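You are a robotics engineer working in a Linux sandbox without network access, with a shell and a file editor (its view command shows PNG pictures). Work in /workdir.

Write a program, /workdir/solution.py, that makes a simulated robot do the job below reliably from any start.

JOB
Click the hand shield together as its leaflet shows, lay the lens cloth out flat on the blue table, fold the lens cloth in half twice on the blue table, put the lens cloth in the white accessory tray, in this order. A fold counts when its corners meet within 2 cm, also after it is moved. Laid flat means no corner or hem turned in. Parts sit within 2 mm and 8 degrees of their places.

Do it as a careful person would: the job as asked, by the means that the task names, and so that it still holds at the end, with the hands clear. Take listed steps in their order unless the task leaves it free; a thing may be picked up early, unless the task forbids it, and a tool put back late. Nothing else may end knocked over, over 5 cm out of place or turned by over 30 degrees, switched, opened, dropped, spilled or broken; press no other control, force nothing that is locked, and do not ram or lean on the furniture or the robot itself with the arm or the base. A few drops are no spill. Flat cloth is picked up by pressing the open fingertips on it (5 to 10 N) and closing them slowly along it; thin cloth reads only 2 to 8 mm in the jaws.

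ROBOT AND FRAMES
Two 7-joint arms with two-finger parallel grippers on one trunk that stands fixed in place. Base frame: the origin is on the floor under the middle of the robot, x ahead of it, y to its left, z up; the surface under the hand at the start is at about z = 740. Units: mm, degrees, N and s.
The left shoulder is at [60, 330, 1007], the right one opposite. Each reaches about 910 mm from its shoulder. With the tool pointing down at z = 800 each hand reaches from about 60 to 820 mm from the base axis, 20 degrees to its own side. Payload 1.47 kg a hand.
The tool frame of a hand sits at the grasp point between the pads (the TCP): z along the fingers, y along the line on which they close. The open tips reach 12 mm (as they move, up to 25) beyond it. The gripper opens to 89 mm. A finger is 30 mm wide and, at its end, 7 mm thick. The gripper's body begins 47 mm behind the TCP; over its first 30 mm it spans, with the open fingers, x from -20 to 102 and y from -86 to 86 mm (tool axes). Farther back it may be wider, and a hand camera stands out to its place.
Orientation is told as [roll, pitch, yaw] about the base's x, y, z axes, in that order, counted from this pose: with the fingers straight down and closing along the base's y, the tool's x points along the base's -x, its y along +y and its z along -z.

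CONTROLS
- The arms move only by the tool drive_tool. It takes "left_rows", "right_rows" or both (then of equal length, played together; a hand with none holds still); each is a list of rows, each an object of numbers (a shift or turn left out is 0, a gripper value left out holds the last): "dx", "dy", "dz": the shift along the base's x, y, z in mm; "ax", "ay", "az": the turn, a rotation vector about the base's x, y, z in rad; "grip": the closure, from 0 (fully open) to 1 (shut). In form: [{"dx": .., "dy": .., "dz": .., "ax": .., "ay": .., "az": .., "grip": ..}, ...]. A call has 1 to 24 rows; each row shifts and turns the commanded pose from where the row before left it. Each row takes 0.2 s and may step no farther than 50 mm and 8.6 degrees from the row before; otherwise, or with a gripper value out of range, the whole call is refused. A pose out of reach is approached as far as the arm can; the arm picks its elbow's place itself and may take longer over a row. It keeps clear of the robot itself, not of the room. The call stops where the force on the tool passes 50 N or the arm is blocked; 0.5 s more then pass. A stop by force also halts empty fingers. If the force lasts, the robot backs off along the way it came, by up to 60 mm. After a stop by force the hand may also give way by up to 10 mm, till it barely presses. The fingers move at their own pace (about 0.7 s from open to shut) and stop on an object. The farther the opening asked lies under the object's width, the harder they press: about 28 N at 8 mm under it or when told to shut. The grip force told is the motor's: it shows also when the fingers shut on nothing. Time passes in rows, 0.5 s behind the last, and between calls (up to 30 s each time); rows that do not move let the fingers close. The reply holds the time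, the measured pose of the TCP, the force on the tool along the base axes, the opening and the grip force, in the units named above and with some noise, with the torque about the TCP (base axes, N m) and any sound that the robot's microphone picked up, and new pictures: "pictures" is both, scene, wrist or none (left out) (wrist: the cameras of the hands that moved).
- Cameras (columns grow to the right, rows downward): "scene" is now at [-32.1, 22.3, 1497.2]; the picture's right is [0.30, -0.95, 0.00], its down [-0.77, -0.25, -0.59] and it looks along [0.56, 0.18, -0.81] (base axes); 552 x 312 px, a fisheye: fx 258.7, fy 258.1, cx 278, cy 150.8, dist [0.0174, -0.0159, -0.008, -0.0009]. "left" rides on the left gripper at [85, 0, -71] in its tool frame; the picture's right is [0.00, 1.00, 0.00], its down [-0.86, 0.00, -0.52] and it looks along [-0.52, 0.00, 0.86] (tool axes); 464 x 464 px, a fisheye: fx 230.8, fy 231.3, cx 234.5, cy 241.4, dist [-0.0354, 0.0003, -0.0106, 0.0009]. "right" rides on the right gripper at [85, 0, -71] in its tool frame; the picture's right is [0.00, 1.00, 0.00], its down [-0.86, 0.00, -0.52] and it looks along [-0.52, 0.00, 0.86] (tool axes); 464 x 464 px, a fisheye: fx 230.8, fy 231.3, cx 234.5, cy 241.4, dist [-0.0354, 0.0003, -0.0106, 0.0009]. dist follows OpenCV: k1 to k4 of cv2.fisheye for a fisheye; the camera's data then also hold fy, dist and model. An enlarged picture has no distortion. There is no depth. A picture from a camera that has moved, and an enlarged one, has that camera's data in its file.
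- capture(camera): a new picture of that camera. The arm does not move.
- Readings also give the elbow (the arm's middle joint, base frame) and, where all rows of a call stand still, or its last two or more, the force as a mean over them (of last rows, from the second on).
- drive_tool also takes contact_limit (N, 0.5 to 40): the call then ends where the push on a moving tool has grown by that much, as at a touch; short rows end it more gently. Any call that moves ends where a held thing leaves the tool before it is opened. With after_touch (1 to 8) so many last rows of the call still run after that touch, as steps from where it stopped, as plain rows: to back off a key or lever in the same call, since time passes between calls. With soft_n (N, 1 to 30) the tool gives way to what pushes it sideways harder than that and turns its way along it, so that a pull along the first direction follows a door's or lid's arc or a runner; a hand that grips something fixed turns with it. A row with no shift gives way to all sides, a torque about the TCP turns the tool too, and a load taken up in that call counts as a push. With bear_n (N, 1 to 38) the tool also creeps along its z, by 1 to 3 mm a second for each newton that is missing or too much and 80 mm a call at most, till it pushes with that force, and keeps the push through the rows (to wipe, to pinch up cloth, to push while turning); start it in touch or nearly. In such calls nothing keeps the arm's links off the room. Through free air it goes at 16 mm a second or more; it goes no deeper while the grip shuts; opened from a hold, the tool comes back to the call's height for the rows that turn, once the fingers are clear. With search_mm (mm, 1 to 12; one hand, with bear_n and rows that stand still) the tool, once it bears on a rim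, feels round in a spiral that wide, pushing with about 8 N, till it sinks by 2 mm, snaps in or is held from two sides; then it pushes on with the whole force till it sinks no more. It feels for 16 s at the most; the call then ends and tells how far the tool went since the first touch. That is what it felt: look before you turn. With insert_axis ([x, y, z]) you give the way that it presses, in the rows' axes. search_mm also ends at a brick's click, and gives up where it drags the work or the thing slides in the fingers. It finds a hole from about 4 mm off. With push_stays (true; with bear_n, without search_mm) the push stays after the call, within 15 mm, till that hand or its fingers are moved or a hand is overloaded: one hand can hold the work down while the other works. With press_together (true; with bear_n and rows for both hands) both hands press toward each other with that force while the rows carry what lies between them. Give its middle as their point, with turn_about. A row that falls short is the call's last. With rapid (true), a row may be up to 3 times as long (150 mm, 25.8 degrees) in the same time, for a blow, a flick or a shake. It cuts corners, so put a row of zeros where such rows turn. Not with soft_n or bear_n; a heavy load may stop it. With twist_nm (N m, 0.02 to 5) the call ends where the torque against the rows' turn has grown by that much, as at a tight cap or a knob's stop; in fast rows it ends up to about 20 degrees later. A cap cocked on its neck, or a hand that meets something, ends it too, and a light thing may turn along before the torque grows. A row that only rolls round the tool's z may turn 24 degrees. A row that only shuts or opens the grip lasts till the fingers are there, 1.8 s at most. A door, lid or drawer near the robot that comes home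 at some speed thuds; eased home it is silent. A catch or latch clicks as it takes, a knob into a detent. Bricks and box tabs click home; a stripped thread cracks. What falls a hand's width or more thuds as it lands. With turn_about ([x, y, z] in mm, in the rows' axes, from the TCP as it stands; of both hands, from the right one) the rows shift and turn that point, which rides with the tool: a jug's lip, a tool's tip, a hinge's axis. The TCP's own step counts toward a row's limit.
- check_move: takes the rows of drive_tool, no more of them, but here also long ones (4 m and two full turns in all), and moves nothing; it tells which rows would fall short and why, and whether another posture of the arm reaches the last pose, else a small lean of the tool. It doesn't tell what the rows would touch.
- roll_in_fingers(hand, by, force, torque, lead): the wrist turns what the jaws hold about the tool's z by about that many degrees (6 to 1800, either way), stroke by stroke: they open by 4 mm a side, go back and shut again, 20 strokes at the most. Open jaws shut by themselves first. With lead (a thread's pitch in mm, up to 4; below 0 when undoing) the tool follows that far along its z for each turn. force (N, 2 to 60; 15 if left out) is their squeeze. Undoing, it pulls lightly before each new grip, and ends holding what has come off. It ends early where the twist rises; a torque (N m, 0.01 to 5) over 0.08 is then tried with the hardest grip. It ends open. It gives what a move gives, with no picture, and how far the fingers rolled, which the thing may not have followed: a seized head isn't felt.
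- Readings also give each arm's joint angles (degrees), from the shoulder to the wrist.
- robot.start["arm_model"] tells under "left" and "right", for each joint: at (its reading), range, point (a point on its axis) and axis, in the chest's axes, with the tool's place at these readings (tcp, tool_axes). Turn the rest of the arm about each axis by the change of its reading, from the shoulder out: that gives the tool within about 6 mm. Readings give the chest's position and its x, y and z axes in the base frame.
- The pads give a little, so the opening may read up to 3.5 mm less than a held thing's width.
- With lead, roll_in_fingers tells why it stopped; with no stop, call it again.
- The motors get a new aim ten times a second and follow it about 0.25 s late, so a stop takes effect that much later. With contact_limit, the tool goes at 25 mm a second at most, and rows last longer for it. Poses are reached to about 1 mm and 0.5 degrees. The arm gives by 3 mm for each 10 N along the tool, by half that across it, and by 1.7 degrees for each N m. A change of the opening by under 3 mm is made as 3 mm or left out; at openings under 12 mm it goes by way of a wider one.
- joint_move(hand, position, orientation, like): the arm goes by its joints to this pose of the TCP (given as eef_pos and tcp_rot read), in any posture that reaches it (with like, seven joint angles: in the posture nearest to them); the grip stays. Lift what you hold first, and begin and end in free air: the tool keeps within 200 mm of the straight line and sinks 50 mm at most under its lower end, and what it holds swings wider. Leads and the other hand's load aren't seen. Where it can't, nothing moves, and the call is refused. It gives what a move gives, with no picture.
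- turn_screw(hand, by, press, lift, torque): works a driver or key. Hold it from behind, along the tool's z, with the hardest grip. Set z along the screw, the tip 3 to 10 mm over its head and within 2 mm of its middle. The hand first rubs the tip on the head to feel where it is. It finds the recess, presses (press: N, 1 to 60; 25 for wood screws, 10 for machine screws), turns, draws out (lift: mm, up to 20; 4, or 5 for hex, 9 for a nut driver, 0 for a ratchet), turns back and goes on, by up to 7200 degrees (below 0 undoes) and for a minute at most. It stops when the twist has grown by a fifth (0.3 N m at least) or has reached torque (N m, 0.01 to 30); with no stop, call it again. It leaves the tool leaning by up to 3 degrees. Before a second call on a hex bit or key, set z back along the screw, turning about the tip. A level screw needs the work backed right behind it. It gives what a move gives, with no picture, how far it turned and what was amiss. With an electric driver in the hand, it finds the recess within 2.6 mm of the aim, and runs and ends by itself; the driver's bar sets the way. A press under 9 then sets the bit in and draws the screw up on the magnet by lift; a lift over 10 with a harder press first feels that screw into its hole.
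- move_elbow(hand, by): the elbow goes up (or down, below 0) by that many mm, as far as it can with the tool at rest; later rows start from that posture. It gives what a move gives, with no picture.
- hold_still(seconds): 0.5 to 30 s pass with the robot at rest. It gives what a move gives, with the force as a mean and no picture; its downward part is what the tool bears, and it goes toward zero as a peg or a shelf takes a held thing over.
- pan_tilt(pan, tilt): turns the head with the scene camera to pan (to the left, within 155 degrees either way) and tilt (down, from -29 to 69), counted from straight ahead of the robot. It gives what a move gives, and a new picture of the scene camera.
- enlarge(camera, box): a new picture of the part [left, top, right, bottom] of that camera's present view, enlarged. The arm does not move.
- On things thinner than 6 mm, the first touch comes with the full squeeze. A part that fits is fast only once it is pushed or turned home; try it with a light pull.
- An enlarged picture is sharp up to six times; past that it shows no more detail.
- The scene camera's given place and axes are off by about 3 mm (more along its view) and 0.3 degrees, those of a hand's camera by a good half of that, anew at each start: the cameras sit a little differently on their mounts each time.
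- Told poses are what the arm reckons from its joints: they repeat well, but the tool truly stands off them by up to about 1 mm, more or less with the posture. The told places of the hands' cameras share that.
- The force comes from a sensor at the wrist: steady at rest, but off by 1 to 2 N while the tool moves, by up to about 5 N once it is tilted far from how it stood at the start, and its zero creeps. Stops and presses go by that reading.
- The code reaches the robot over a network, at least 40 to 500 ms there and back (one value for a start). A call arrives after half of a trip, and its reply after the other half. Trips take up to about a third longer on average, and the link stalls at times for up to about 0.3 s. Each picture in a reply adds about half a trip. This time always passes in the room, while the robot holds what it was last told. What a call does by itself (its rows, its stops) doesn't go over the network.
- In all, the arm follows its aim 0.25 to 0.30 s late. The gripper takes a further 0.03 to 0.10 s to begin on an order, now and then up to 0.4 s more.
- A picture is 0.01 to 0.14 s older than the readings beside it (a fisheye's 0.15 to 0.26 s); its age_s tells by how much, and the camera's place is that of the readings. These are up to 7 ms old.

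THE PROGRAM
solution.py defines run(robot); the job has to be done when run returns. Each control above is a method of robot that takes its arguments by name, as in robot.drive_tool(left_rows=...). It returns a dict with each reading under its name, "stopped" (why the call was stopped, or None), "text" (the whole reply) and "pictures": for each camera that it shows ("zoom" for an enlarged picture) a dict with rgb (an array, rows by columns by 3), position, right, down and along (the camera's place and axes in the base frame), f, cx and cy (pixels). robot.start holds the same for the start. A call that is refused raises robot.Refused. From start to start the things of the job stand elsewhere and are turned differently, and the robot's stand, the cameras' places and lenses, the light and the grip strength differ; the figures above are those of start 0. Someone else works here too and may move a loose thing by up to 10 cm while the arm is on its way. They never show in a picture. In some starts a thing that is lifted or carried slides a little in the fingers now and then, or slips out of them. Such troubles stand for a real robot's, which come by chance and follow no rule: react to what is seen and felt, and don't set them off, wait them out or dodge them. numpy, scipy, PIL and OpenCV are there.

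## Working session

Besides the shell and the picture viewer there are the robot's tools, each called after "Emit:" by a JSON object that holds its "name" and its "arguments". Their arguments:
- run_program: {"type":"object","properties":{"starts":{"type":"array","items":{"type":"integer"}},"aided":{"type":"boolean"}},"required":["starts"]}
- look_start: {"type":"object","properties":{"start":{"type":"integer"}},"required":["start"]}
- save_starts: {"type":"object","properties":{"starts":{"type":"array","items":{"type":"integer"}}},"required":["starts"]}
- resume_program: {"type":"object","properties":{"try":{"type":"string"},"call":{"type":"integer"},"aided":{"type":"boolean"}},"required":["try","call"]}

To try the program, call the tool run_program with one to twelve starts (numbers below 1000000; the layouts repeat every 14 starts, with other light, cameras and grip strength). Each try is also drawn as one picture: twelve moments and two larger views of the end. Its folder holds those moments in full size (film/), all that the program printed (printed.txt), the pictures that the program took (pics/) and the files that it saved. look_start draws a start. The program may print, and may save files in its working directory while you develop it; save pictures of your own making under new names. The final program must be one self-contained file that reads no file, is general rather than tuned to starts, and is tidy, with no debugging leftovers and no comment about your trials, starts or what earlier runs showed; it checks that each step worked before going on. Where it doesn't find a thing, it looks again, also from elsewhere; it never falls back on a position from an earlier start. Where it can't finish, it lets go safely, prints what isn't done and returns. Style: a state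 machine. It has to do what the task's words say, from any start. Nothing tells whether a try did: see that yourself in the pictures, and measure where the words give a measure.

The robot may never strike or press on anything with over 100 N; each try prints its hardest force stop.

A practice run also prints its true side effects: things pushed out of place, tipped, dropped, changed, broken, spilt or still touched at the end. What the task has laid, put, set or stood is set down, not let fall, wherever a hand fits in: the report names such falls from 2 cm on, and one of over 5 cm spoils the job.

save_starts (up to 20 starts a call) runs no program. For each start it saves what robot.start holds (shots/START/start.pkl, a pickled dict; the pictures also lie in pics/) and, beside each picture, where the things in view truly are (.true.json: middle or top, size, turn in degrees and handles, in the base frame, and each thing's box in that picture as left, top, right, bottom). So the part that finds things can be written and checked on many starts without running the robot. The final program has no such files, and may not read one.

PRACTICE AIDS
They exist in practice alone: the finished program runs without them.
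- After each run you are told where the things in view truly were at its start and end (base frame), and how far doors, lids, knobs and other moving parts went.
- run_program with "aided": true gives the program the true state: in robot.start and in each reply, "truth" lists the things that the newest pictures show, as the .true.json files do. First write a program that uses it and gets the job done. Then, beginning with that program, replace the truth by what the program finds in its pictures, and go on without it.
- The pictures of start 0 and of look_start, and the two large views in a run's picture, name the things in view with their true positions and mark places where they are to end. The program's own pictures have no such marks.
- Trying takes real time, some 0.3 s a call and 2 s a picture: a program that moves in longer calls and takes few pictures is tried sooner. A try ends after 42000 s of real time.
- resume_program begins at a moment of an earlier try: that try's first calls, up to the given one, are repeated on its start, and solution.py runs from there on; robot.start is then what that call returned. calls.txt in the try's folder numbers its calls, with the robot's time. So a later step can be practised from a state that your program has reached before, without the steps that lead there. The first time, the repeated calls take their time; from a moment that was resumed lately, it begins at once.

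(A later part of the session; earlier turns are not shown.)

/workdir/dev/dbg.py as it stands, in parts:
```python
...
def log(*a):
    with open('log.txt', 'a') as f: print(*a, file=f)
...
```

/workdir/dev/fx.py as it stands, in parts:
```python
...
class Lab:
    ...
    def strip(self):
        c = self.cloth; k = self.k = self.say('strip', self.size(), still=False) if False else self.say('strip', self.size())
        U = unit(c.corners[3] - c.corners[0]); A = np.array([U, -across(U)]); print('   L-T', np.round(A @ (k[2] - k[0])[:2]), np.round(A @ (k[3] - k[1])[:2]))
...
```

Emit:
{"name": "resume_program", "arguments": {"try": "048_start148", "call": 146, "aided": true}}

```text
start 148: the program ran to its end; ended at 299 s after 46 calls; force stops 0; side effects: hs tray was pushed out of place; picture: runs/064_start148/film.png
truly, at the start (base frame, mm): clear cover glass middle [690.0, -138.0, 759.0], turned -90.0 degrees; dark green filter glass middle [610.0, -138.0, 759.0], turned -90.0 degrees; clear cover glass middle [530.0, -138.0, 759.0], turned -90.0 degrees; yellow glass retainer middle [448.0, -138.0, 756.0], turned -90.0 degrees; black shield grip middle [434.0, 55.0, 771.0], turned 0.0 degrees; lens cloth middle [574.0, 271.0, 760.0], its own corners [[549.0, 383.0, 741.0], [624.0, 298.0, 742.0], [525.0, 169.0, 755.0], [575.0, 186.0, 791.0]], 21% lying open; blue table top [720.0, 340.0, 740.0], turned -90.0 degrees; white accessory tray top [552.0, 615.0, 744.0], turned -71.0 degrees; short kitting board middle [570.0, -20.0, 749.0], turned -90.0 degrees; hand shield middle [604.0, 58.0, 766.0], turned -90.0 degrees
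truly, at the end (base frame, mm): yellow glass retainer middle [448.0, -138.0, 756.0], turned -90.0 degrees; black shield grip middle [436.0, 47.0, 771.0], turned 3.0 degrees; lens cloth middle [476.0, 281.0, 743.0], its own corners [[401.0, 351.0, 741.0], [415.0, 358.0, 742.0], [411.0, 356.0, 741.0], [400.0, 345.0, 743.0]], 27% lying open; blue table top [720.0, 340.0, 740.0], turned -90.0 degrees; white accessory tray top [501.0, 685.0, 744.0], turned -90.0 degrees; hand shield middle [604.0, 58.0, 766.0], turned -90.0 degrees; short kitting board middle [570.0, -20.0, 749.0], turned -90.0 degrees; white accessory tray middle [501.0, 685.0, 755.0], turned -90.0 degrees
strip t252 [[6,178,1],[297,196,18],[1,175,1],[294,206,1]] all 297 [300. 148.   6.] [10.  3.  3.]
   L-T [-5. -2.] [-2. 10.]
overhang t264 [[-29,183,-5],[261,178,18],[-32,180,-9],[259,188,1]] all 294
out t269 [[-29,183,-5],[261,178,18],[-32,180,-9],[259,188,1]] all 294 [ 0.4  0.2 -0.4] [-3.3  0.5 -1. ]
in t273 [[-29,183,-5],[261,178,18],[-32,180,-9],[259,188,1]] all 294 [ 0.4  0.2 -0.6] [-2.7  0.5 -0.9]
up t276 [[-29,180,16],[261,178,18],[-34,177,13],[259,188,1]] all 295 [ 0.   0.1 -0.4] [-7.1  0.1 -3. ]
shut t279 [[-29,177,15],[261,178,18],[-33,175,11],[258,188,1]] all 294 1.9 1.9
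hung t284 [[-51,181,292],[-12,169,22],[-57,180,289],[-57,160,19]] all 274 1.9 1.9
dragged t289 [[203,182,108],[30,180,1],[197,180,105],[30,174,11]] all 203
turned t293 [[105,181,107],[30,180,1],[98,180,105],[29,174,11]] all 130
laid t296 [[45,182,26],[30,180,1],[39,180,23],[28,174,6]] all 29 [ 0.3  2.  -0.4] [-2.6 -1.3 -0.4]
packet t299 [[43,186,2],[29,179,1],[39,184,1],[28,173,3]] all 20 top 16.0
```

```bash
cd /workdir; ls runs/064_start148/*.pkl | xargs -n1 basename | tr '\n' ' '; python3 dev/pv.py 4 50 0.25 064:148:2@raw 064:148:4@raw 064:148:5@raw 064:148:11@raw 064:148:6@raw 064:148:7@raw 064:148:8@raw 064:148:9@raw 064:148:6@30,175 064:148:7@30,175 064:148:8@30,35 064:148:10@raw; grep -v '^ ' runs/064_start148/log.txt | tail -8 | cut -c1-60,150-200
```

```text
p_001_survey.pkl p_002_look.pkl p_003_look.pkl p_004_look.pkl p_005_look.pkl p_006_slay.pkl p_007_slay.pkl p_008_slay.pkl p_009_slay.pkl p_010_slay.pkl t288.4 l [571.1,359.2,853.0] [44.9,-0.1,180.0] F[-2.4,-1.5,-1.1,0.0,180.0] F[0.4,1.4,-0.7] T[0.07,0.04,0.04] w1
t289.2 r [571.0,217.3,854.2] [-41.1,0.0,180.0] F[0.6,1.5,-0.
t291.8 l [472.2,359.4,852.6] [44.9,-0.1,-180.0] F[-2.5,-0.7,1.0,0.0,-180.0] F[0.3,1.6,-0.5] T[0.05,0.04,0.03] w
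t292.6  
t294.7 l [411.7,359.0,770.8] [45.2,10.0,179.8] F[-2.6,-1.3,-.0,0.0,-180.0] F[0.3,2.0,-0.4] T[0.05,0.04,0.03] w1
t295.5 l [411.9,359.2,771.0] [45.1,10.0,179.8] F[-2.6,-1.3,-.0,0.0,-180.0] F[0.2,1.9,-0.6] T[0.04,0.03,0.02] w1
t298.4 l [411.5,399.3,851.6] [45.1,10.1,179.9] F[-2.9,0.1,-00.0,-179.9] F[0.5,0.6,-0.4] T[-0.02,0.07,0.06] w18.
t299.3 r [414.5,177.5,853.2] [-41.0,0.0,-180.0] F[0.2,0.4,-0Traceback (most recent call last):
  File "/workdir/dev/pv.py", line 35, in <module>
    tile([view(s, float(sys.argv[2]), float(sys.argv[3])) for s in sys.argv[4:]], int(sys.argv[1]))
          ~~~~^^^^^^^^^^^^^^^^^^^^^^^^^^^^^^^^^^^^^^^^^^^
  File "/workdir/dev/pv.py", line 19, in view
    spec, _, c = spec.partition('@'); pic, pos, axes, op, T, o, f = load(spec)
                                                                    ~~~~^^^^^^
  File "/workdir/dev/pv.py", line 14, in load
    f = glob.glob(f'{d}/p_{int(n):03d}_*.pkl')[0]; return (*pickle.load(open(f, 'rb')), zone_in(d), f)
        ~~~~~~~~~~~~~~~~~~~~~~~~~~~~~~~~~~~~~~^^^
IndexError: list index out of range
```

View /workdir/pics/m.png

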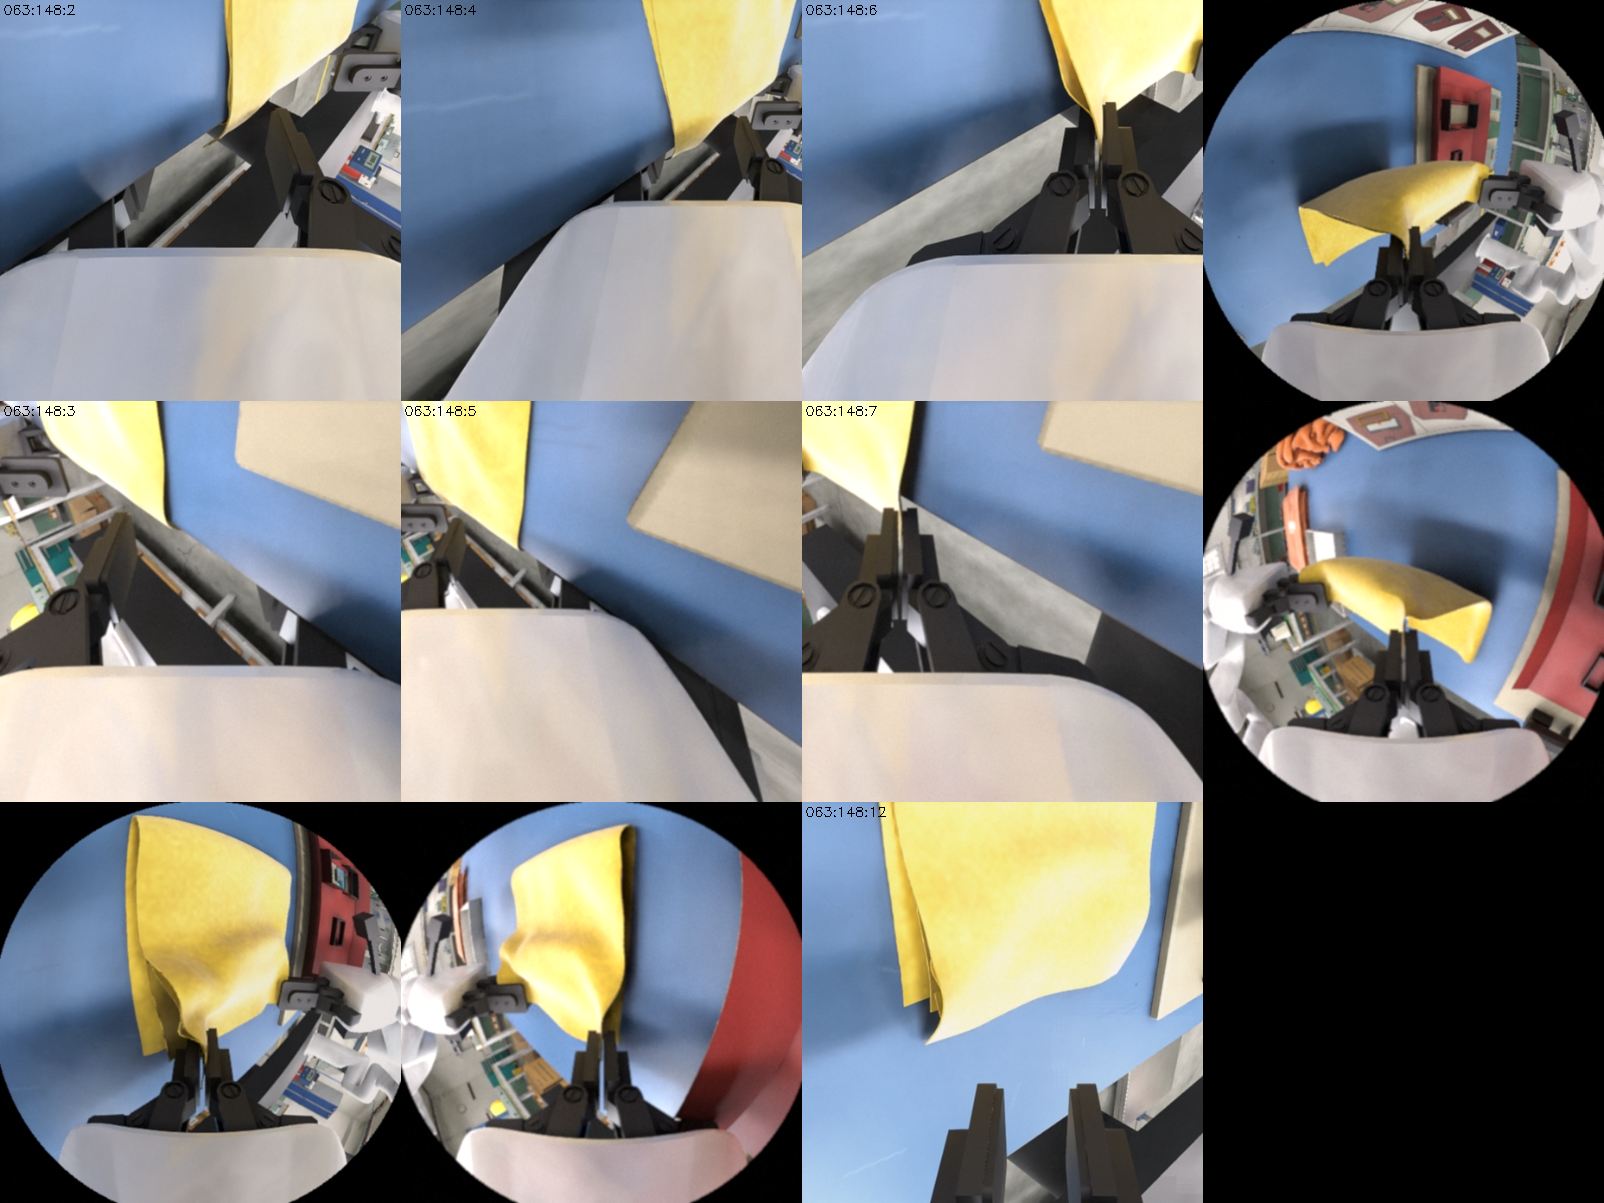

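```bash
cd /workdir; python3 dev/pv.py 4 50 0.25 064:148:2@raw 064:148:4@raw 064:148:5@raw 064:148:10@raw 064:148:6@raw 064:148:7@raw 064:148:8@raw 064:148:9@raw 064:148:6@30,175 064:148:7@30,175 064:148:8@30,35
```

```text
(no output)
```

View /workdir/pics/m.png

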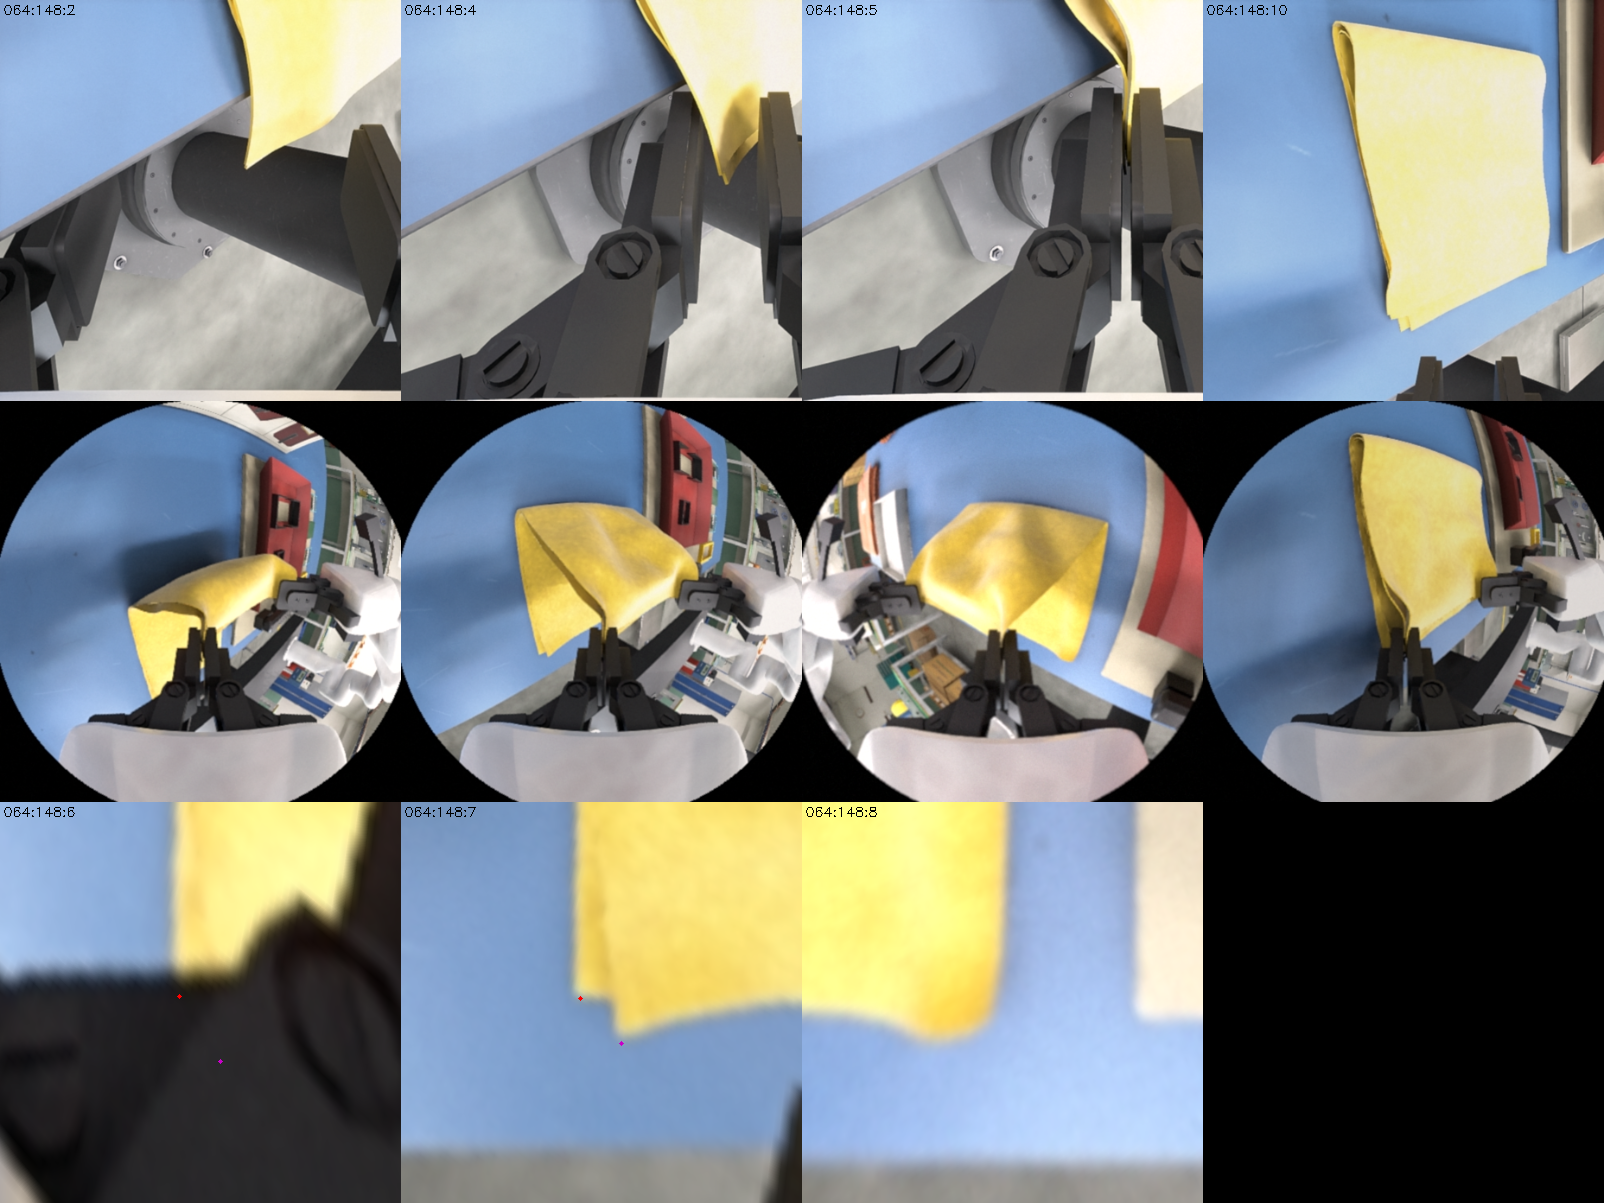

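```bash
cd /workdir
cat dev/flow2.py; python3 dev/flow2.py 059 | cut -c1-900; cat dev/e29.py; cat dev/dbg.py | cut -c1-240
```

```text
import sys, glob, re
for d in sorted(glob.glob('/workdir/runs/%03d_start*' % int(sys.argv[1]))):
    L = [l for l in open(d + '/log.txt') if not re.match(r't[-\d]', l)]
    on, out, st, t0 = False, [], None, 0
    for l in L:
        if l.startswith('== MAKE_ROOM'): on = True; t0 = int(l.split('t')[-1])
        if not on: continue
        if l.startswith('=='):
            st = l.split()[1]
            if st not in ('JUDGE_CLOTH', 'FREE_CLOTH', 'MAKE_ROOM', 'WITHDRAW', 'RETURN_TRAY'): out.append('%s@%d' % ({'SPREAD_CLOTH': 'SPR', 'LAY_BACK': 'LAY', 'TURN_CLOTH': 'TURN', 'SLIDE_CLOTH': 'sl', 'FOLD_ONCE': 'F1', 'FOLD_AGAIN': 'F2', 'STOW_CLOTH': 'STOW', 'REFOLD': 'RE'}[st], int(l.split('t')[-1]) - t0))
        elif l.startswith('!!'): out.append('!' + ' '.join(l.split()[1:])[:22].replace(' ', '_'))
        elif l.startswith('  shape'):
            m = re.search(r'size \[ *([-\d.]+) +([-\d.]+) +([-\d.]+) *\] misfit \[ *([-\d.]+) +([-\d.]+) +([-\d.]+)', l)
            out.append('(%dx%d %d/%d/%d)' % tuple(int(float(m[i])) for i in (1, 2, 4, 5, 6)) if m else '(%s)' % l.split()[3])
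    print(d[-3:], ' '.join(out))
160 (0.16) SPR@25 !no_corner_trails_withi (245x101 26/18/12) SPR@74 (120x182 33/21/26) !the_cloth_is_still_dou (123x199 26/22/17) SPR@150 (0.27) !the_cloth_is_still_dou (0.28) SPR@242 (232x246 26/17/22) (272x265 22/6/24) LAY@391 (208x264 10/5/22) sl@440 (298x262 16/7/22) TURN@452 (282x284 14/14/15) sl@520 (292x294 6/7/5) F1@534 (299x148 11/1/5) F2@582 (166x157 23/21/12) !the_quarters_do_not_li (167x156 23/21/13) SPR@643 !no_corner_trails_withi (153x139 53/46/44) SPR@685 (0.43) (280x265 21/15/23) sl@809 (284x257 24/14/22) LAY@820 (224x292 7/2/6) sl@870 (295x292 4/2/4) F1@884 (297x143 6/7/13) !the_halves_do_not_lie_ (297x143 6/7/12) SPR@932 (155x206 55/39/34) !the_cloth_is_still_dou (161x215 49/36/35) SPR@1007 (196x198 65/50/27) (232x230 13/6/12) LAY@1118 (210x260 16/11/8) sl@1171 (294x257 24/9/9) TURN@1184 (242x287 9/9/21) sl@1237 (267x286 9/8/13) LAY@1248 (204x291 25/24/14) sl@1313 (293x
161 (110x168 61/50/23) SPR@22 (0.34) !the_corner_lies_too_cl (127x215 49/32/23) SPR@104 !more_than_one_corner_t (310x162 87/69/31) SPR@157 !more_than_one_corner_t (135x270 58/44/41) SPR@221 (258x219 19/9/13) (257x255 6/3/20) sl@315 (260x253 5/3/19) LAY@324 (205x264 10/5/6) sl@373 (297x261 4/2/10) TURN@383 (253x294 6/9/11) sl@424 (261x293 7/4/5) LAY@434 (181x293 5/2/7) sl@470 (268x293 10/3/6) LAY@480 (182x291 6/3/4) sl@524 (264x290 11/2/5) TURN@536 (272x234 9/7/19) LAY@579 (205x221 16/7/5) sl@626 (297x221 33/11/13) SPR@636 !more_than_one_corner_t (0.27) SPR@693 !more_than_one_corner_t (251x150 41/23/27) SPR@757 (173x237 63/46/44) (150x223 57/39/41) SPR@843 (0.41) (266x253 23/10/27) sl@946 (264x251 22/10/23) LAY@954 (201x290 11/7/10) sl@989 (296x292 17/3/5) LAY@999 (193x294 12/4/3) sl@1041 (297x291 12/4/3) TURN@1053 (284x283 19/9/12) sl@1087 (288x290 21/7/7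) LAY@1096 (204x282 52/36/6) SPR@
162 (92x217 30/18/24) SPR@24 (0.43) (254x292 8/4/9) sl@135 (254x290 9/4/8) LAY@145 (211x295 15/10/9) sl@199 (297x292 6/3/5) F1@214 (297x152 10/6/9) F2@257 (157x178 29/22/15) !the_quarters_do_not_li (157x178 29/22/16) SPR@304 !more_than_one_corner_t (262x131 68/53/32) SPR@370 !more_than_one_corner_t (257x104 14/21/31) SPR@426 !no_corner_trails_withi (203x98 20/17/27) SPR@463 (124x208 13/17/26) !the_cloth_is_still_dou (0.36) SPR@548 (129x246 78/63/31) !the_cloth_is_still_dou (0.32) SPR@613 !more_than_one_corner_t (242x135 48/35/30) SPR@688 !more_than_one_corner_t (147x251 30/40/53) SPR@759 (134x231 42/40/30) !the_corner_lies_too_cl (130x239 41/44/33) SPR@857 !no_corner_trails_withi (0.18) SPR@904 (0.38) (254x294 25/7/5) sl@1019 (253x292 27/10/3) LAY@1028 (222x292 4/2/3) sl@1071 (297x292 14/4/3) LAY@1084 (206x289 7/4/5) sl@1132 (299x290 13/5/4) TURN@1145 (272x290 40/30/25) sl@1202 (291x294 
163 (83x194 33/21/27) SPR@19 !more_than_one_corner_t (255x123 56/45/35) SPR@73 (0.34) (270x269 18/14/18) sl@164 (276x266 26/16/16) LAY@175 (224x291 12/5/8) sl@217 (295x289 5/3/5) F1@228 (300x149 8/2/2) F2@266 (157x159 16/9/8) !the_quarters_do_not_li (157x159 16/9/8) SPR@319 (144x241 67/52/40) !the_corner_lies_too_cl (143x234 64/49/32) SPR@405 !more_than_one_corner_t (128x231 53/36/25) SPR@485 (102x254 27/21/23) !the_cloth_is_still_dou (99x259 28/21/21) SPR@556 (0.41) (215x224 30/19/24) LAY@649 (199x238 19/11/12) sl@689 (289x233 13/7/15) TURN@699 (222x254 9/12/24) sl@744 (245x266 16/11/21) sl@753 (248x280 15/17/6) LAY@764 (215x287 26/5/11) sl@803 (294x286 26/6/9) LAY@814 (208x275 31/12/12) sl@859 (294x281 31/7/9) TURN@870 (252x291 21/13/45) sl@931 (252x285 18/8/34) LAY@940 (208x288 4/3/4) sl@981 (287x288 19/5/8) SPR@990 (204x233 50/52/41) (250x288 17/7/7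) sl@1107 (250x286 18/8/8) LAY@1116
164 (114x196 31/22/28) SPR@18 (162x275 75/59/46) (253x294 6/2/8) sl@125 (253x293 7/4/7) LAY@133 (218x294 9/5/4) sl@171 (302x292 8/3/5) sl@182 (297x292 5/3/4) F1@193 (298x149 4/2/3) F2@230 (155x157 12/5/4) !the_quarters_do_not_li (155x157 12/5/4) SPR@282 !no_corner_trails_withi (123x125 39/27/18) SPR@319 !the_cloth_is_not_in_vi (120x113 29/23/17) SPR@349 (0.30) (277x245 30/17/11) sl@449 (284x246 35/23/10) LAY@456 (218x283 14/11/9) sl@496 (227x286 16/13/9) sl@507 (296x289 6/3/4) F1@517 (299x144 12/9/9) F2@549 (163x152 19/6/9) !the_quarters_do_not_li (163x151 19/6/9) SPR@602 !no_corner_trails_withi (208x177 35/19/23) SPR@639 !no_corner_trails_withi (169x168 56/41/32) SPR@684 !more_than_one_corner_t (0.34) SPR@738 (0.44) (258x290 17/10/6) LAY@828 (211x292 7/2/6) sl@867 (297x292 11/3/5) LAY@876 (208x294 7/3/5) sl@919 (296x290 9/4/4) F1@931 (296x147 8/3/5) F2@969 (145x151 12/7/4) STOW@1012 !th
165 (154x115 47/38/24) SPR@24 (0.32) !the_cloth_is_not_in_vi (123x234 25/44/25) SPR@115 !no_corner_trails_withi (0.31) SPR@155 (0.39) (223x253 7/4/10) sl@263 (224x248 7/3/9) LAY@273 (199x229 16/11/12) sl@310 (296x238 13/6/12) TURN@323 (264x286 15/6/12) sl@366 (266x292 10/7/14) LAY@375 (176x292 10/6/18) sl@432 (283x290 23/12/6) LAY@444 (189x289 10/6/17) sl@490 (276x289 25/8/8) TURN@501 (291x250 5/3/14) sl@538 (288x251 7/4/11) LAY@548 (208x257 7/4/9) sl@589 (297x250 4/2/9) SPR@599 (0.47) (250x250 22/9/8) LAY@707 (219x255 8/3/2) sl@747 (296x252 7/4/4) TURN@758 (229x276 18/13/29) sl@806 (260x284 9/7/29) LAY@816 (184x289 11/5/17) sl@870 (270x288 17/9/9) LAY@883 (176x290 12/6/12) sl@939 (271x288 20/10/9) TURN@952 (288x267 11/6/18) sl@997 (284x277 22/12/9) LAY@1007 (192x282 22/12/7) sl@1065 (294x281 41/26/10) SPR@1076 (0.46) (246x254 32/10/15) LAY@1184 (208x262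 9/7/10) sl@1240 (294x263 6/6/3) T
166 (114x175 45/44/33) SPR@26 (0.47) (253x288 9/4/24) sl@150 (252x289 9/5/13) LAY@160 (231x291 11/4/9) sl@201 (299x292 6/4/6) F1@213 (300x148 7/1/4) F2@254 (154x150 8/4/5) STOW@308 !the_cloth_does_not_lie (152x160 10/14/11) SPR@354 (138x181 37/26/34) !the_cloth_is_still_dou (143x187 43/31/55) SPR@446 !no_corner_trails_withi (160x138 43/32/19) SPR@493 (0.29) (0.25) SPR@597 !the_fingers_have_not_c (0.26) SPR@614 (145x235 62/46/39) (252x292 36/16/6) LAY@744 (225x293 6/3/5) sl@786 (296x293 7/4/4) F1@800 (308x145 12/7/7) !the_halves_do_not_lie_ (307x145 11/6/7) SPR@842 (149x212 58/41/31) !the_corner_lies_too_cl (145x210 46/29/31) SPR@936 (129x243 53/36/29) !the_cloth_is_still_dou (134x247 40/29/31) SPR@1022 !no_corner_trails_withi (243x147 47/34/24) SPR@1060 !no_corner_trails_withi (206x114 34/20/19) SPR@1104 !more_than_one_corner_t (257x105 19/13/32) SPR@1178 (0.40) (284x266 22/15/21) sl@129
167 (71x183 16/18/23) SPR@24 (0.38) (250x261 19/15/25) LAY@135 (220x258 7/4/20) sl@175 (297x282 31/18/7) TURN@186 (293x289 7/5/8) sl@241 (291x292 7/5/7) LAY@252 (194x291 4/3/3) sl@291 (297x291 9/3/2) F1@303 (300x147 15/3/4) !the_halves_do_not_lie_ (300x147 15/3/4) SPR@344 (0.22) !the_cloth_is_still_dou (0.23) SPR@423 !more_than_one_corner_t (228x136 50/40/63) SPR@497 (0.25) (0.33) SPR@607 (132x240 65/47/48) !the_corner_lies_too_cl (132x218 54/43/53) SPR@701 (0.46) (252x235 17/9/33) LAY@803 (218x259 17/6/7) sl@839 (293x249 7/5/9) TURN@851 (251x284 9/6/11) sl@894 (255x289 7/7/10) LAY@904 (204x286 26/17/4) sl@944 (297x288 33/18/5) TURN@957 (265x281 6/8/13) sl@1011 (280x288 10/9/11) LAY@1020 (189x287 11/7/14) sl@1071 (287x290 25/17/9) LAY@1081 (183x290 26/11/6) sl@1129 (274x286 34/14/5) SPR@1139 (0.48) (259x277 20/5/12) sl@1256 (259x285 20/9/5) LAY@1266 (202x276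 18/10/17) sl@1321 (294x283 14
168 (112x184 30/31/38) SPR@21 (0.46) (252x294 26/4/6) LAY@113 (212x294 7/4/4) sl@153 (298x293 7/5/3) F1@165 (300x148 6/2/5) F2@206 (150x152 8/3/5) STOW@255 !the_cloth_does_not_lie (159x163 11/7/16) SPR@295 (144x190 49/38/36) (180x213 73/53/36) SPR@404 (111x248 59/45/68) !the_cloth_is_still_dou (0.31) SPR@480 (102x235 32/19/18) !the_cloth_is_still_dou (99x239 28/14/19) SPR@551 (114x230 66/53/41) (252x221 20/10/12) sl@651 (252x220 22/11/12) LAY@661 (219x270 14/11/9) sl@701 (296x263 23/18/8) TURN@711 (266x259 16/11/23) sl@769 (265x286 21/21/32) sl@778 (268x292 17/15/28) LAY@787 (209x288 5/3/4) sl@828 (295x287 6/4/5) F1@840 (297x147 13/3/8) F2@881 (153x151 8/2/4) STOW@926 !the_cloth_does_not_lie (164x159 12/4/6) SPR@969 (130x234 12/15/38) !the_corner_lies_too_cl (138x249 22/16/27) SPR@1049 (110x262 32/26/25) !the_cloth_is_still_dou (111x260 44/31/29) SPR@1116 !more_than_one_corner_t (233x128
169 (114x191 20/21/25) SPR@26 (166x219 51/36/47) (144x288 73/61/53) SPR@152 (140x228 48/36/39) (265x259 38/24/37) sl@268 (268x264 37/22/39) LAY@278 !stopped_in_row_8_(righ (152x112 29/18/14) SPR@319 (116x176 43/32/25) !the_cloth_is_still_dou (104x183 44/35/32) SPR@385 !no_corner_trails_withi (226x95 25/18/25) SPR@432 (136x241 48/36/41) !the_cloth_is_still_dou (136x269 54/41/43) SPR@516 (126x217 62/58/44) !the_cloth_is_still_dou (0.29) SPR@599 (106x242 47/42/28) !the_cloth_is_still_dou (109x240 50/43/27) SPR@673 (0.39) (268x248 44/33/22) sl@779 (264x250 44/31/34) LAY@789 (220x264 18/9/9) sl@832 (294x259 19/13/13) TURN@844 (267x293 13/4/11) sl@889 (265x293 11/6/7) LAY@899 (199x288 7/4/7) sl@942 (274x288 14/7/6) LAY@954 (185x290 9/7/9) sl@1002 (282x287 18/15/7) TURN@1014 (268x276 14/23/15) sl@1066 (267x284 21/25/19) LAY@1076 (196x271 23/17/15) sl@1119 (272x278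 29/16/11) SPR@1130 (0.46) (235
170 (102x195 34/28/30) SPR@20 (228x169 69/56/22) (238x283 20/10/18) sl@121 (244x272 21/13/42) LAY@130 (208x284 7/3/5) sl@179 (296x286 10/4/5) sl@191 (294x290 11/6/3) LAY@200 (226x109 42/26/28) SPR@245 (0.32) (251x260 27/17/16) sl@338 (255x258 27/16/14) LAY@346 (223x288 16/5/3) sl@386 (295x291 6/4/4) F1@397 (299x148 7/3/3) F2@435 (152x156 11/5/3) STOW@481 !the_cloth_does_not_lie (155x155 10/5/11) SPR@522 (188x244 44/37/38) (242x213 31/21/25) SPR@616 !the_cloth_has_slipped_ (0.34) SPR@701 !more_than_one_corner_t (0.34) SPR@750 !more_than_one_corner_t (183x123 29/17/33) SPR@810 (98x239 1/18/29) !the_cloth_is_still_dou (116x247 24/32/26) SPR@876 (184x205 70/59/33) (252x281 15/5/6) sl@978 (250x286 15/4/4) LAY@987 (214x290 6/4/5) sl@1030 (297x288 7/7/5) F1@1040 (300x147 10/4/6) F2@1074 (151x150 18/6/5) STOW@1122 !the_cloth_does_not_lie (159x154 22/13/6) SPR@1164 !no_corner_trails_withi (117x12
171 (0.27) SPR@25 (175x252 65/47/37) (169x267 65/51/55) SPR@142 (0.41) (239x284 17/10/11) sl@256 (239x277 17/11/11) LAY@267 (225x293 6/2/3) sl@315 (297x292 6/4/5) F1@329 (299x149 10/2/3) F2@375 (159x157 21/8/2) !the_quarters_do_not_li (159x157 21/8/2) SPR@434 (131x223 54/42/14) !the_cloth_is_still_dou (136x235 69/56/31) SPR@527 !no_corner_trails_withi (188x105 29/18/15) SPR@577 (213x254 92/76/34) (237x229 29/14/46) LAY@700 (210x233 19/10/30) sl@746 (289x227 11/5/24) TURN@758 (219x277 27/19/38) sl@809 (252x288 17/9/25) LAY@821 (218x290 10/4/4) sl@865 (298x291 11/5/4) F1@878 (297x148 6/4/5) F2@924 (154x155 14/9/10) STOW@980 !the_cloth_does_not_lie (158x169 20/9/5) SPR@1030 !no_corner_trails_withi (266x153 74/57/28) SPR@1080 (115x222 47/36/35) !the_cloth_is_still_dou (123x229 45/33/41) SPR@1163 (132x235 49/41/15) !the_cloth_is_still_dou (135x241 49/46/26) SPR@1242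 (130x243 56/41/35) (125x26
CAP = 1900
import json, random
def true_k(rig):
    t = truth(rig.last, 'lens cloth')
    return None if not t else np.array(t['own_corners'], float)
def note_k(job, tag, still=True, **more):
    rig = job.rig
    if still: rig.drive({rig.left: STILL[:1]})
    k = true_k(rig)
    if k is None: log('  K', tag, 'unseen'); return
    t = truth(rig.last, 'lens cloth')
    k = k[job.ids] - np.r_[job.cloth.zone.origin, 740]; c = job.cloth.corners
    rec = dict(tag=tag, t=rig.last['t'], pic=SEEN['n'], k=k.tolist(), rect=None if c is None else (c - job.cloth.zone.origin).tolist(), top=t['top_z'] - 740, open=t['lies_open'],
               misfit=None if c is None else [float(m) for m in job.cloth.shape.misfit(c)], **more)
    with open('fold.jsonl', 'a') as f: print(json.dumps(rec), file=f)
    log('  K', tag, k.round().astype(int).tolist(), 'all %.0f' % max(length(a - b) for a in k for b in k), more)
    return k
JOB = {}
_gather = gather
def gather(arms, opening):
    global press
    job = JOB['job']; note_k(job, 'down', False, o=opening)
    def spy(plan, force):
        _press(plan, force); note_k(job, 'gather', False, w=[a.opening for a in arms], g=[a.reading('grasp_force') for a in arms])
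    press = spy
    try: _gather(arms, opening)
    finally: press = _press
_quartered = Cloth.quartered
def _q(self, in_tray=False):
    job = JOB['job']; sides = (132, 155) if in_tray else (141, 157); fills = bool(self.fills(sides, sides, (14, 8, 12))); more = {}
    if self.fills((120, 175), (120, 175), 30):
        try:
            c = self.open_corner(in_tray); more = dict(scatter=round(float(c.scatter), 1), curl=round(float(c.curl), 1))
        except Trouble as e: more = dict(err=str(e))
    ok = fills and more.get('scatter', 99) < 14
    k = note_k(job, 'stowed' if in_tray else 'packet', fills=fills, ok=ok, **more)
    return ok or (not in_tray and k is not None and self.corners is not None and max(length(a - b) for a in k for b in k) < 28)
Cloth.quartered = _q
class Trial(Job):
    def fold_once(self):
        rig, cloth = self.rig, self.cloth; JOB['job'] = self
        rig.drive({rig.left: STILL[:1]}); k = true_k(rig); c = k[:, :2].mean(0)
        self.ids = [int(np.argmax((k[:, :2] - c) @ heading(a))) for a in (-135, 135, -45, 45)]  # top near, top far, low near, low far
        note_k(self, 'flat', False)
        try: return Job.fold_once(self)
        finally: note_k(self, 'strip', ok=bool(cloth.halved))
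    def fold_again(self):
        rig, cloth = self.rig, self.cloth; o = random.Random(os.getcwd() + str(rig.last['t'])).choice([71, 75, 79])
        cloth.fold_again = lambda: Cloth.fold_again(cloth, o)
        def hang(way, v):
            note_k(self, 'pinched', False, w=[a.opening for a in (rig.right, rig.left)], g=[a.reading('grasp_force') for a in (rig.right, rig.left)])
            r = Cloth.hang(cloth, way, v); note_k(self, 'hung', False, w=[a.opening for a in (rig.right, rig.left)]); return r
        cloth.hang = hang
        try: return Job.fold_again(self)
        finally: cloth.__dict__.pop('hang', None)
    def stow_cloth(self):
        Job.stow_cloth(self)
        return State.JUDGE_CLOTH if self.rig.last['t'] < CAP - 400 else State.RETURN_TRAY
    def spread_cloth(self):
        if self.rig.last['t'] > CAP - 230: return State.RETURN_TRAY
        return Job.spread_cloth(self)
def run(robot):
    global PATIENCE
    PATIENCE = CAP - 110
    Trial(robot).run()
# ---- development only
import os, pickle
def log(*a):
    with open('log.txt', 'a') as f: print(*a, file=f)
def keep(name, obj):
    pickle.dump(obj, open(name + '.pkl', 'wb'))
def truth(o, name):
    for t in o.get('truth') or []:
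        if t['name'] == name: return t
_note = Rig.note
def _n(self, r):
    _note(self, r)
    s = 't%.1f' % r.get('t', -1)
    for a in self.arms:
        k = np.r_[a.position * 8, a.opening, a.axes.ravel() * 50, a.force]
        if np.abs(getattr(a, '_k', 1e9) - k).max() > 1.5:
            a._k = k
            s += f" {a.name[0]} {a.reading('eef_pos')} {a.reading('tcp_rot')} F{a.reading('wrist_force')} T{a.reading('torque')} w{a.opening}/{a.reading('grasp_force')} J{[int(j) for j in a.reading('joint angles')]}".replace(', ', ',')
    known = ('t:', 'left_', 'right_', 'chest', 'head', 'pictures', 'left joints', 'right joints', 'stops so')
    extra = [l for l in r.get('text', '').split('\n') if not l.startswith(known)]
    log(s, str(r.get('stopped') or '')[:70], ' | '.join(l[:200] for l in extra if l != r.get('stopped')))
    return r
Rig.note = _n
SEEN = {'n': 0, 'truth': None}
def _cap(self, camera):
    r = self.robot.capture(camera=camera); SEEN['truth'] = r.get('truth'); return r['pictures'][camera]
def _enl(self, camera, box):
    r = self.robot.enlarge(camera=camera, box=box); SEEN['truth'] = r.get('truth'); return r['pictures']['zoom']
Rig.capture, Rig.enlarge = _cap, _enl
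_look = Arm.look
def _l(self, points=None):
    import inspect
    pic = _look(self, points); SEEN['n'] += 1
    names = [f.function for f in inspect.stack()[1:3]]; tag = '%03d_%s' % (SEEN['n'], names[1] if names[0] in ('look_down', 'see', 'look_over') else names[0])
    keep('p_' + tag, (pic, self.position, self.axes, self.opening, SEEN['truth']))
    log('  pic', tag, *[f"{t['name'].split()[1]}{t['centre']}y{t['yaw']}t{t['tilt']}".replace('.0', '').replace(', ', ',') for t in SEEN['truth'] or [] if any(k in t['name'] for k in ('glass', 'shield'))] if LOG_PARTS else [cloth_line(SEEN[
    return pic
Arm.look = _l
LOG_PARTS = True
_fit = Model.fit
def _f(self, pic, pose, free=(0, 1, 5), reaches=(8, 4, 2, 1.5), front=np.inf):
    import inspect
    p, s = _fit(self, pic, pose, free, reaches, front)
    if inspect.stack()[1].function != 'locate':
        d = pose.inverse() @ p; log('    fit', self.name, np.round(p.origin, 1), 'yaw %.1f' % p.yaw, 'moved', np.round(d.origin, 2), np.round(np.degrees(rotvec(d.axes)), 1), 'share %.2f' % s)
    return p, s
Model.fit = _f
_loc = Model.locate
def _lc(self, pic, *guess):
    p, s = _loc(self, pic, *guess); log('    locate', self.name, np.round(p(self.size * UP / 2), 1), 'yaw %.1f tilt %.1f share %.2f' % (p.yaw, p.tilt, s)); return p, s
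Model.locate = _lc
def cloth_line(T):
    t = next((t for t in T or [] if t['name'] == 'lens cloth'), None)
    if not t: return ''
    k = np.array(t['own_corners']); k = (k - np.r_[SEEN.get('o', (0, 0)), 740]).round().astype(int)
    D = lambda i, j: length(k[i] - k[j])
    return 'cloth %s top %d open %.2f pairs %d %d | %d %d all %d' % (str(k.tolist()).replace(', ', ','), t['top_z'] - 740, t['lies_open'], D(0, 1), D(2, 3), D(1, 2), D(3, 0), max(D(i, j) for i in range(4) for j in range(i)))
def ct(rig, tag):
    log('  ct', tag, cloth_line(rig.last.get('truth')))
def peek(rig, tag, xy, h=150):
    pic = SEEN.get('scene') or rig.capture('scene'); SEEN['scene'] = pic
    rig.enlarge('scene', box_round(pic, np.r_[square(xy, 180, TABLE), square(xy, 160, TABLE + h)])); log('  peek', tag, cloth_line(SEEN['truth']))
import traceback
def _wrap_method(cls, name, after=None):
    f = getattr(cls, name)
    def g(self, *a, **k):
        r = f(self, *a, **k); after(self, r, *a, **k); return r
    setattr(cls, name, g)
def _shape_line(self, r):
    s = '  shape t%.0f area %.2f' % (self.rig.last['t'], self.shape.area / SIDE ** 2)
    if self.corners is not None:
        s += ' rect %s size %s misfit %s' % (str(np.round(self.corners - self.zone.origin).astype(int).tolist()).replace(', ', ','), np.round(measures(self.corners)), np.round(self.shape.misfit(self.corners)))
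    log(s)
_wrap_method(Cloth, 'survey', _shape_line)
_wrap_method(Cloth, 'stretch', lambda s, r: log('  stretch', round(s.span), round(r)))
for _m in ('trail', 'comb', 'hang', 'stow'):
    _wrap_method(Cloth, _m, (lambda m: lambda s, r, *a, **k: ct(s.rig, m))(_m))
def _zone(self, r, *a):
    SEEN['o'] = self.origin; log('zone', self.origin)
_wrap_method(Zone, '__init__', _zone)
_pinch, _rub, _shut = pinch, rub, shut
def pinch(places, opening):
    r = _pinch(places, opening); log('  pinch', opening, *['%s%s=%.1f/%.0f' % (a.name[0], np.round(p[:2] - SEEN.get('o', 0)).astype(int), a.opening, a.reading('grasp_force')) for a, p in places.items()]); return r
def shut(arms):
    t = arms[0].rig.last['t']; _shut(arms); log('  shut %.1fs' % (arms[0].rig.last['t'] - t), *['%s=%.1f/%.0f' % (a.name[0], a.opening, a.reading('grasp_force')) for a in arms])
def rub(arm, place, shift, spin):
    log('  rub', np.round(place[:2] - SEEN['o']), np.round(shift), round(spin)); return _rub(arm, place, shift, spin)
_press, _evenly = press, press_evenly
def press_evenly(arms, force):
    global press
    air = {a: (a.force, a.torque) for a in arms}; hist = {a: [] for a in arms}
    def spy(plan, force):
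        _press(plan, force)
        for a in arms:
            F, side = a.force - air[a][0], unit(at(a.axes[:, 1], 0))
            hist[a].append('%.0f/%.0fN' % (((TABLE - a.position[2]) * (F @ side) - (a.torque - air[a][1]) @ np.cross(UP, side)) / max(F[2], 4), F[2]))
    press = spy
    try: _evenly(arms, force)
    finally: press = _press
    log('  even', *[a.name[0] + ' ' + ' '.join(h) for a, h in hist.items()])
def _state(name):
    f = getattr(Job, name)
    def g(self):
        global LOG_PARTS
        LOG_PARTS = name.upper() in SHIELD_STATES
        log('==', name.upper(), 't%.0f' % self.rig.last['t'])
        try: return f(self)
        except (Trouble, self.rig.robot.Refused) as e:
            log('!!', str(e)[:150]); raise
        except Exception as e:
            log('!! CRASH', traceback.format_exc()); raise Trouble('crash')
    setattr(Job, name, g)
for _s in State:
    if _s is not State.DONE: _state(_s.name.lower())
def corner_shot(cloth, k, off):
    L, c = cloth.left, cloth.corners[k]; axes = tool(270)
    L.travel(at(c + off, TABLE + 150) - axes @ CAMERA_IN_TOOL, axes); L.look(square(c - 0.25 * np.array(off), 38, TABLE))
_cal = calibrate
def calibrate(arm):
    _cal(arm); log('calib', arm.name, np.round(arm.eye - CAMERA_IN_TOOL, 1), np.round(arm.gains, 2))
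```

```bash
cd /workdir; cat > dev/v61.py <<'EOF'
import sys, glob, re, json, numpy as np
from collections import Counter, defaultdict
rows=[]
for d in sorted(glob.glob('/workdir/runs/0[3-5]*_start*')):
    run=int(d.split('/')[-1][:3])
    if run<39: continue
    try: L=[l for l in open(d+'/log.txt') if not re.match(r't[-\d]',l)]
    except: continue
    idx=[i for i,l in enumerate(L) if l.startswith('==')]; prev='start'
    for n,i in enumerate(idx):
        st=L[i].split()[1]; blk=L[i:idx[n+1]] if n+1<len(idx) else L[i:]
        if st=='SPREAD_CLOTH':
            err=next((l[3:].strip()[:18] for l in blk if l.startswith('!!')),None)
            nxt=[L[j].split()[1] for j in idx[n+1:n+4]]
            res=err or ('OK' if len(nxt)>1 and nxt[1] in ('LAY_BACK','SLIDE_CLOTH','FOLD_ONCE','TURN_CLOTH') else 'notspread' if len(nxt)>1 and nxt[1]=='SPREAD_CLOTH' else None)
            if res: rows.append(dict(run=run,d=d,prev=prev,res=res,blk=blk))
            prev=res
        elif st in ('LAY_BACK','TURN_CLOTH'): prev='lay'
        elif st=='FOLD_ONCE': prev='f1'
        elif st=='FOLD_AGAIN': prev='f2'
        elif st=='STOW_CLOTH': prev='stow'
if __name__=='__main__':
    print(Counter(r['run'] for r in rows))
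    T=defaultdict(Counter)
    for r in rows: T[r['prev']][r['res']]+=1
    for k,c in T.items(): print('%-20s n=%3d ok %.2f'%(k,sum(c.values()),c['OK']/sum(c.values())),dict(c))
    print(''.join(rows[-30]['blk']))
    print(''.join(rows[-31]['blk']))
EOF
python3 dev/v61.py
```

```text
Counter({59: 115, 44: 68, 40: 52, 41: 34, 39: 33})
start                n= 57 ok 0.33 {'OK': 19, 'the cloth is still': 11, 'no corner trails w': 12, 'the fingers have n': 2, 'stopped in row 1 (': 1, 'notspread': 6, 'more than one corn': 4, 'the corner lies to': 1, 'the cloth is not i': 1}
lay                  n= 25 ok 0.36 {'OK': 9, 'no corner trails w': 7, 'more than one corn': 4, 'notspread': 3, 'the cloth is still': 2}
no corner trails w   n= 50 ok 0.38 {'more than one corn': 6, 'OK': 19, 'notspread': 4, 'the cloth is still': 11, 'the fingers have n': 2, 'no corner trails w': 7, 'the cloth is not i': 1}
more than one corn   n= 37 ok 0.35 {'the cloth has slip': 1, 'OK': 13, 'the cloth is still': 3, 'more than one corn': 8, 'no corner trails w': 5, 'stopped in row 1 (': 1, 'notspread': 4, 'the fingers have n': 1, 'the corner lies to': 1}
the cloth has slip   n=  2 ok 0.50 {'OK': 1, 'more than one corn': 1}
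the cloth is still   n= 53 ok 0.30 {'OK': 16, 'the fingers have n': 3, 'more than one corn': 8, 'no corner trails w': 9, 'the cloth is still': 13, 'stopped in row 3 (': 1, 'notspread': 3}
the fingers have n   n= 11 ok 0.45 {'the cloth is still': 2, 'OK': 5, 'notspread': 2, 'more than one corn': 2}
notspread            n= 23 ok 0.30 {'no corner trails w': 3, 'more than one corn': 2, 'notspread': 2, 'the fingers have n': 3, 'OK': 7, 'the cloth is still': 3, 'the corner lies to': 2, 'the cloth has slip': 1}
f2                   n= 20 ok 0.30 {'the cloth is still': 4, 'the fingers have n': 1, 'OK': 6, 'no corner trails w': 6, 'more than one corn': 2, 'the corner lies to': 1}
stopped in row 1 (   n=  2 ok 0.50 {'OK': 1, 'more than one corn': 1}
stopped in row 3 (   n=  1 ok 1.00 {'OK': 1}
stow                 n=  9 ok 0.00 {'no corner trails w': 3, 'the cloth is still': 3, 'notspread': 2, 'the corner lies to': 1}
f1                   n=  3 ok 0.00 {'the cloth is still': 2, 'the corner lies to': 1}
the corner lies to   n=  7 ok 0.29 {'more than one corn': 2, 'no corner trails w': 1, 'the cloth is still': 2, 'OK': 2}
the cloth is not i   n=  2 ok 0.50 {'OK': 1, 'no corner trails w': 1}
== SPREAD_CLOTH t915
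  even l -35/9N -27/8N -15/8N
  shut 2.4s l=2.0/28
  pinch 42 l[284  31]=2.0/28
  ct trail cloth [[162,111,61],[55,149,1],[-43,84,-68],[-8,42,15]] top 73 open 0.32 pairs 128 99 | 136 189 all 243
  pic 086_take_tail cloth [[162,110,61],[55,149,1],[-44,84,-68],[-8,42,15]] top 73 open 0.32 pairs 128 99 | 137 188 all 244
  pic 087_take_tail cloth [[185,118,69],[115,160,1],[-26,105,-13],[49,56,13]] top 109 open 0.32 pairs 106 93 | 151 159 all 226
  pic 088_take_tail cloth [[212,129,99],[171,172,1],[27,108,1],[110,65,13]] top 145 open 0.29 pairs 114 94 | 157 147 all 210
  pic 089_take_corners cloth [[212,129,99],[171,172,1],[27,108,1],[110,65,13]] top 145 open 0.29 pairs 114 94 | 157 147 all 210
  even r -19/6N 3/7N
  shut 2.3s r=2.0/28
  pinch 41 r[ 55 110]=2.0/27
  ct comb cloth [[281,287,21],[308,140,18],[281,24,41],[230,51,1]] top 65 open 0.23 pairs 149 70 | 121 242 all 263
  pic 090_survey cloth [[268,292,1],[308,139,17],[281,24,41],[230,51,1]] top 65 open 0.26 pairs 158 70 | 120 243 all 271
  shape t977 area 0.28 rect [[206,40],[221,281],[327,274],[312,33]] size [106. 242.  -4.] misfit [47. 42. 28.]
!! the cloth is still doubled

== SPREAD_CLOTH t832
  even l 39/7N 35/7N 13/8N
  shut 2.2s l=7.2/23
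  pinch 42 l[297 315]=4.4/14
  ct trail cloth [[-36,142,-12],[114,6,18],[203,76,55],[91,87,2]] top 79 open 0.32 pairs 204 124 | 119 139 all 256
  pic 080_take_tail cloth [[-36,142,-12],[114,6,18],[203,75,56],[91,87,2]] top 79 open 0.31 pairs 204 124 | 118 139 all 257
  pic 081_take_tail cloth [[3,144,1],[199,-2,13],[228,87,92],[134,101,2]] top 115 open 0.31 pairs 244 130 | 122 137 all 249
  pic 082_take_tail cloth [[57,151,1],[281,26,1],[254,98,129],[190,117,2]] top 150 open 0.28 pairs 256 143 | 149 137 all 256
  pic 083_take_corners cloth [[57,151,1],[281,26,1],[254,98,129],[190,117,2]] top 151 open 0.28 pairs 256 143 | 149 137 all 256
  even r 20/6N 3/7N
  shut 6.1s r=3.2/3
  pinch 41 r[ 87 147]=2.0/28
  ct comb cloth [[284,36,29],[197,186,1],[299,217,45],[278,117,15]] top 67 open 0.23 pairs 175 106 | 115 82 all 182
  pic 084_survey cloth [[283,36,29],[197,186,1],[324,248,38],[280,115,12]] top 56 open 0.26 pairs 175 142 | 146 80 all 216
  shape t902 area 0.28 rect [[208,34],[201,251],[327,255],[334,38]] size [126. 217.   2.] misfit [62. 58. 44.]
!! the cloth is still doubled
```

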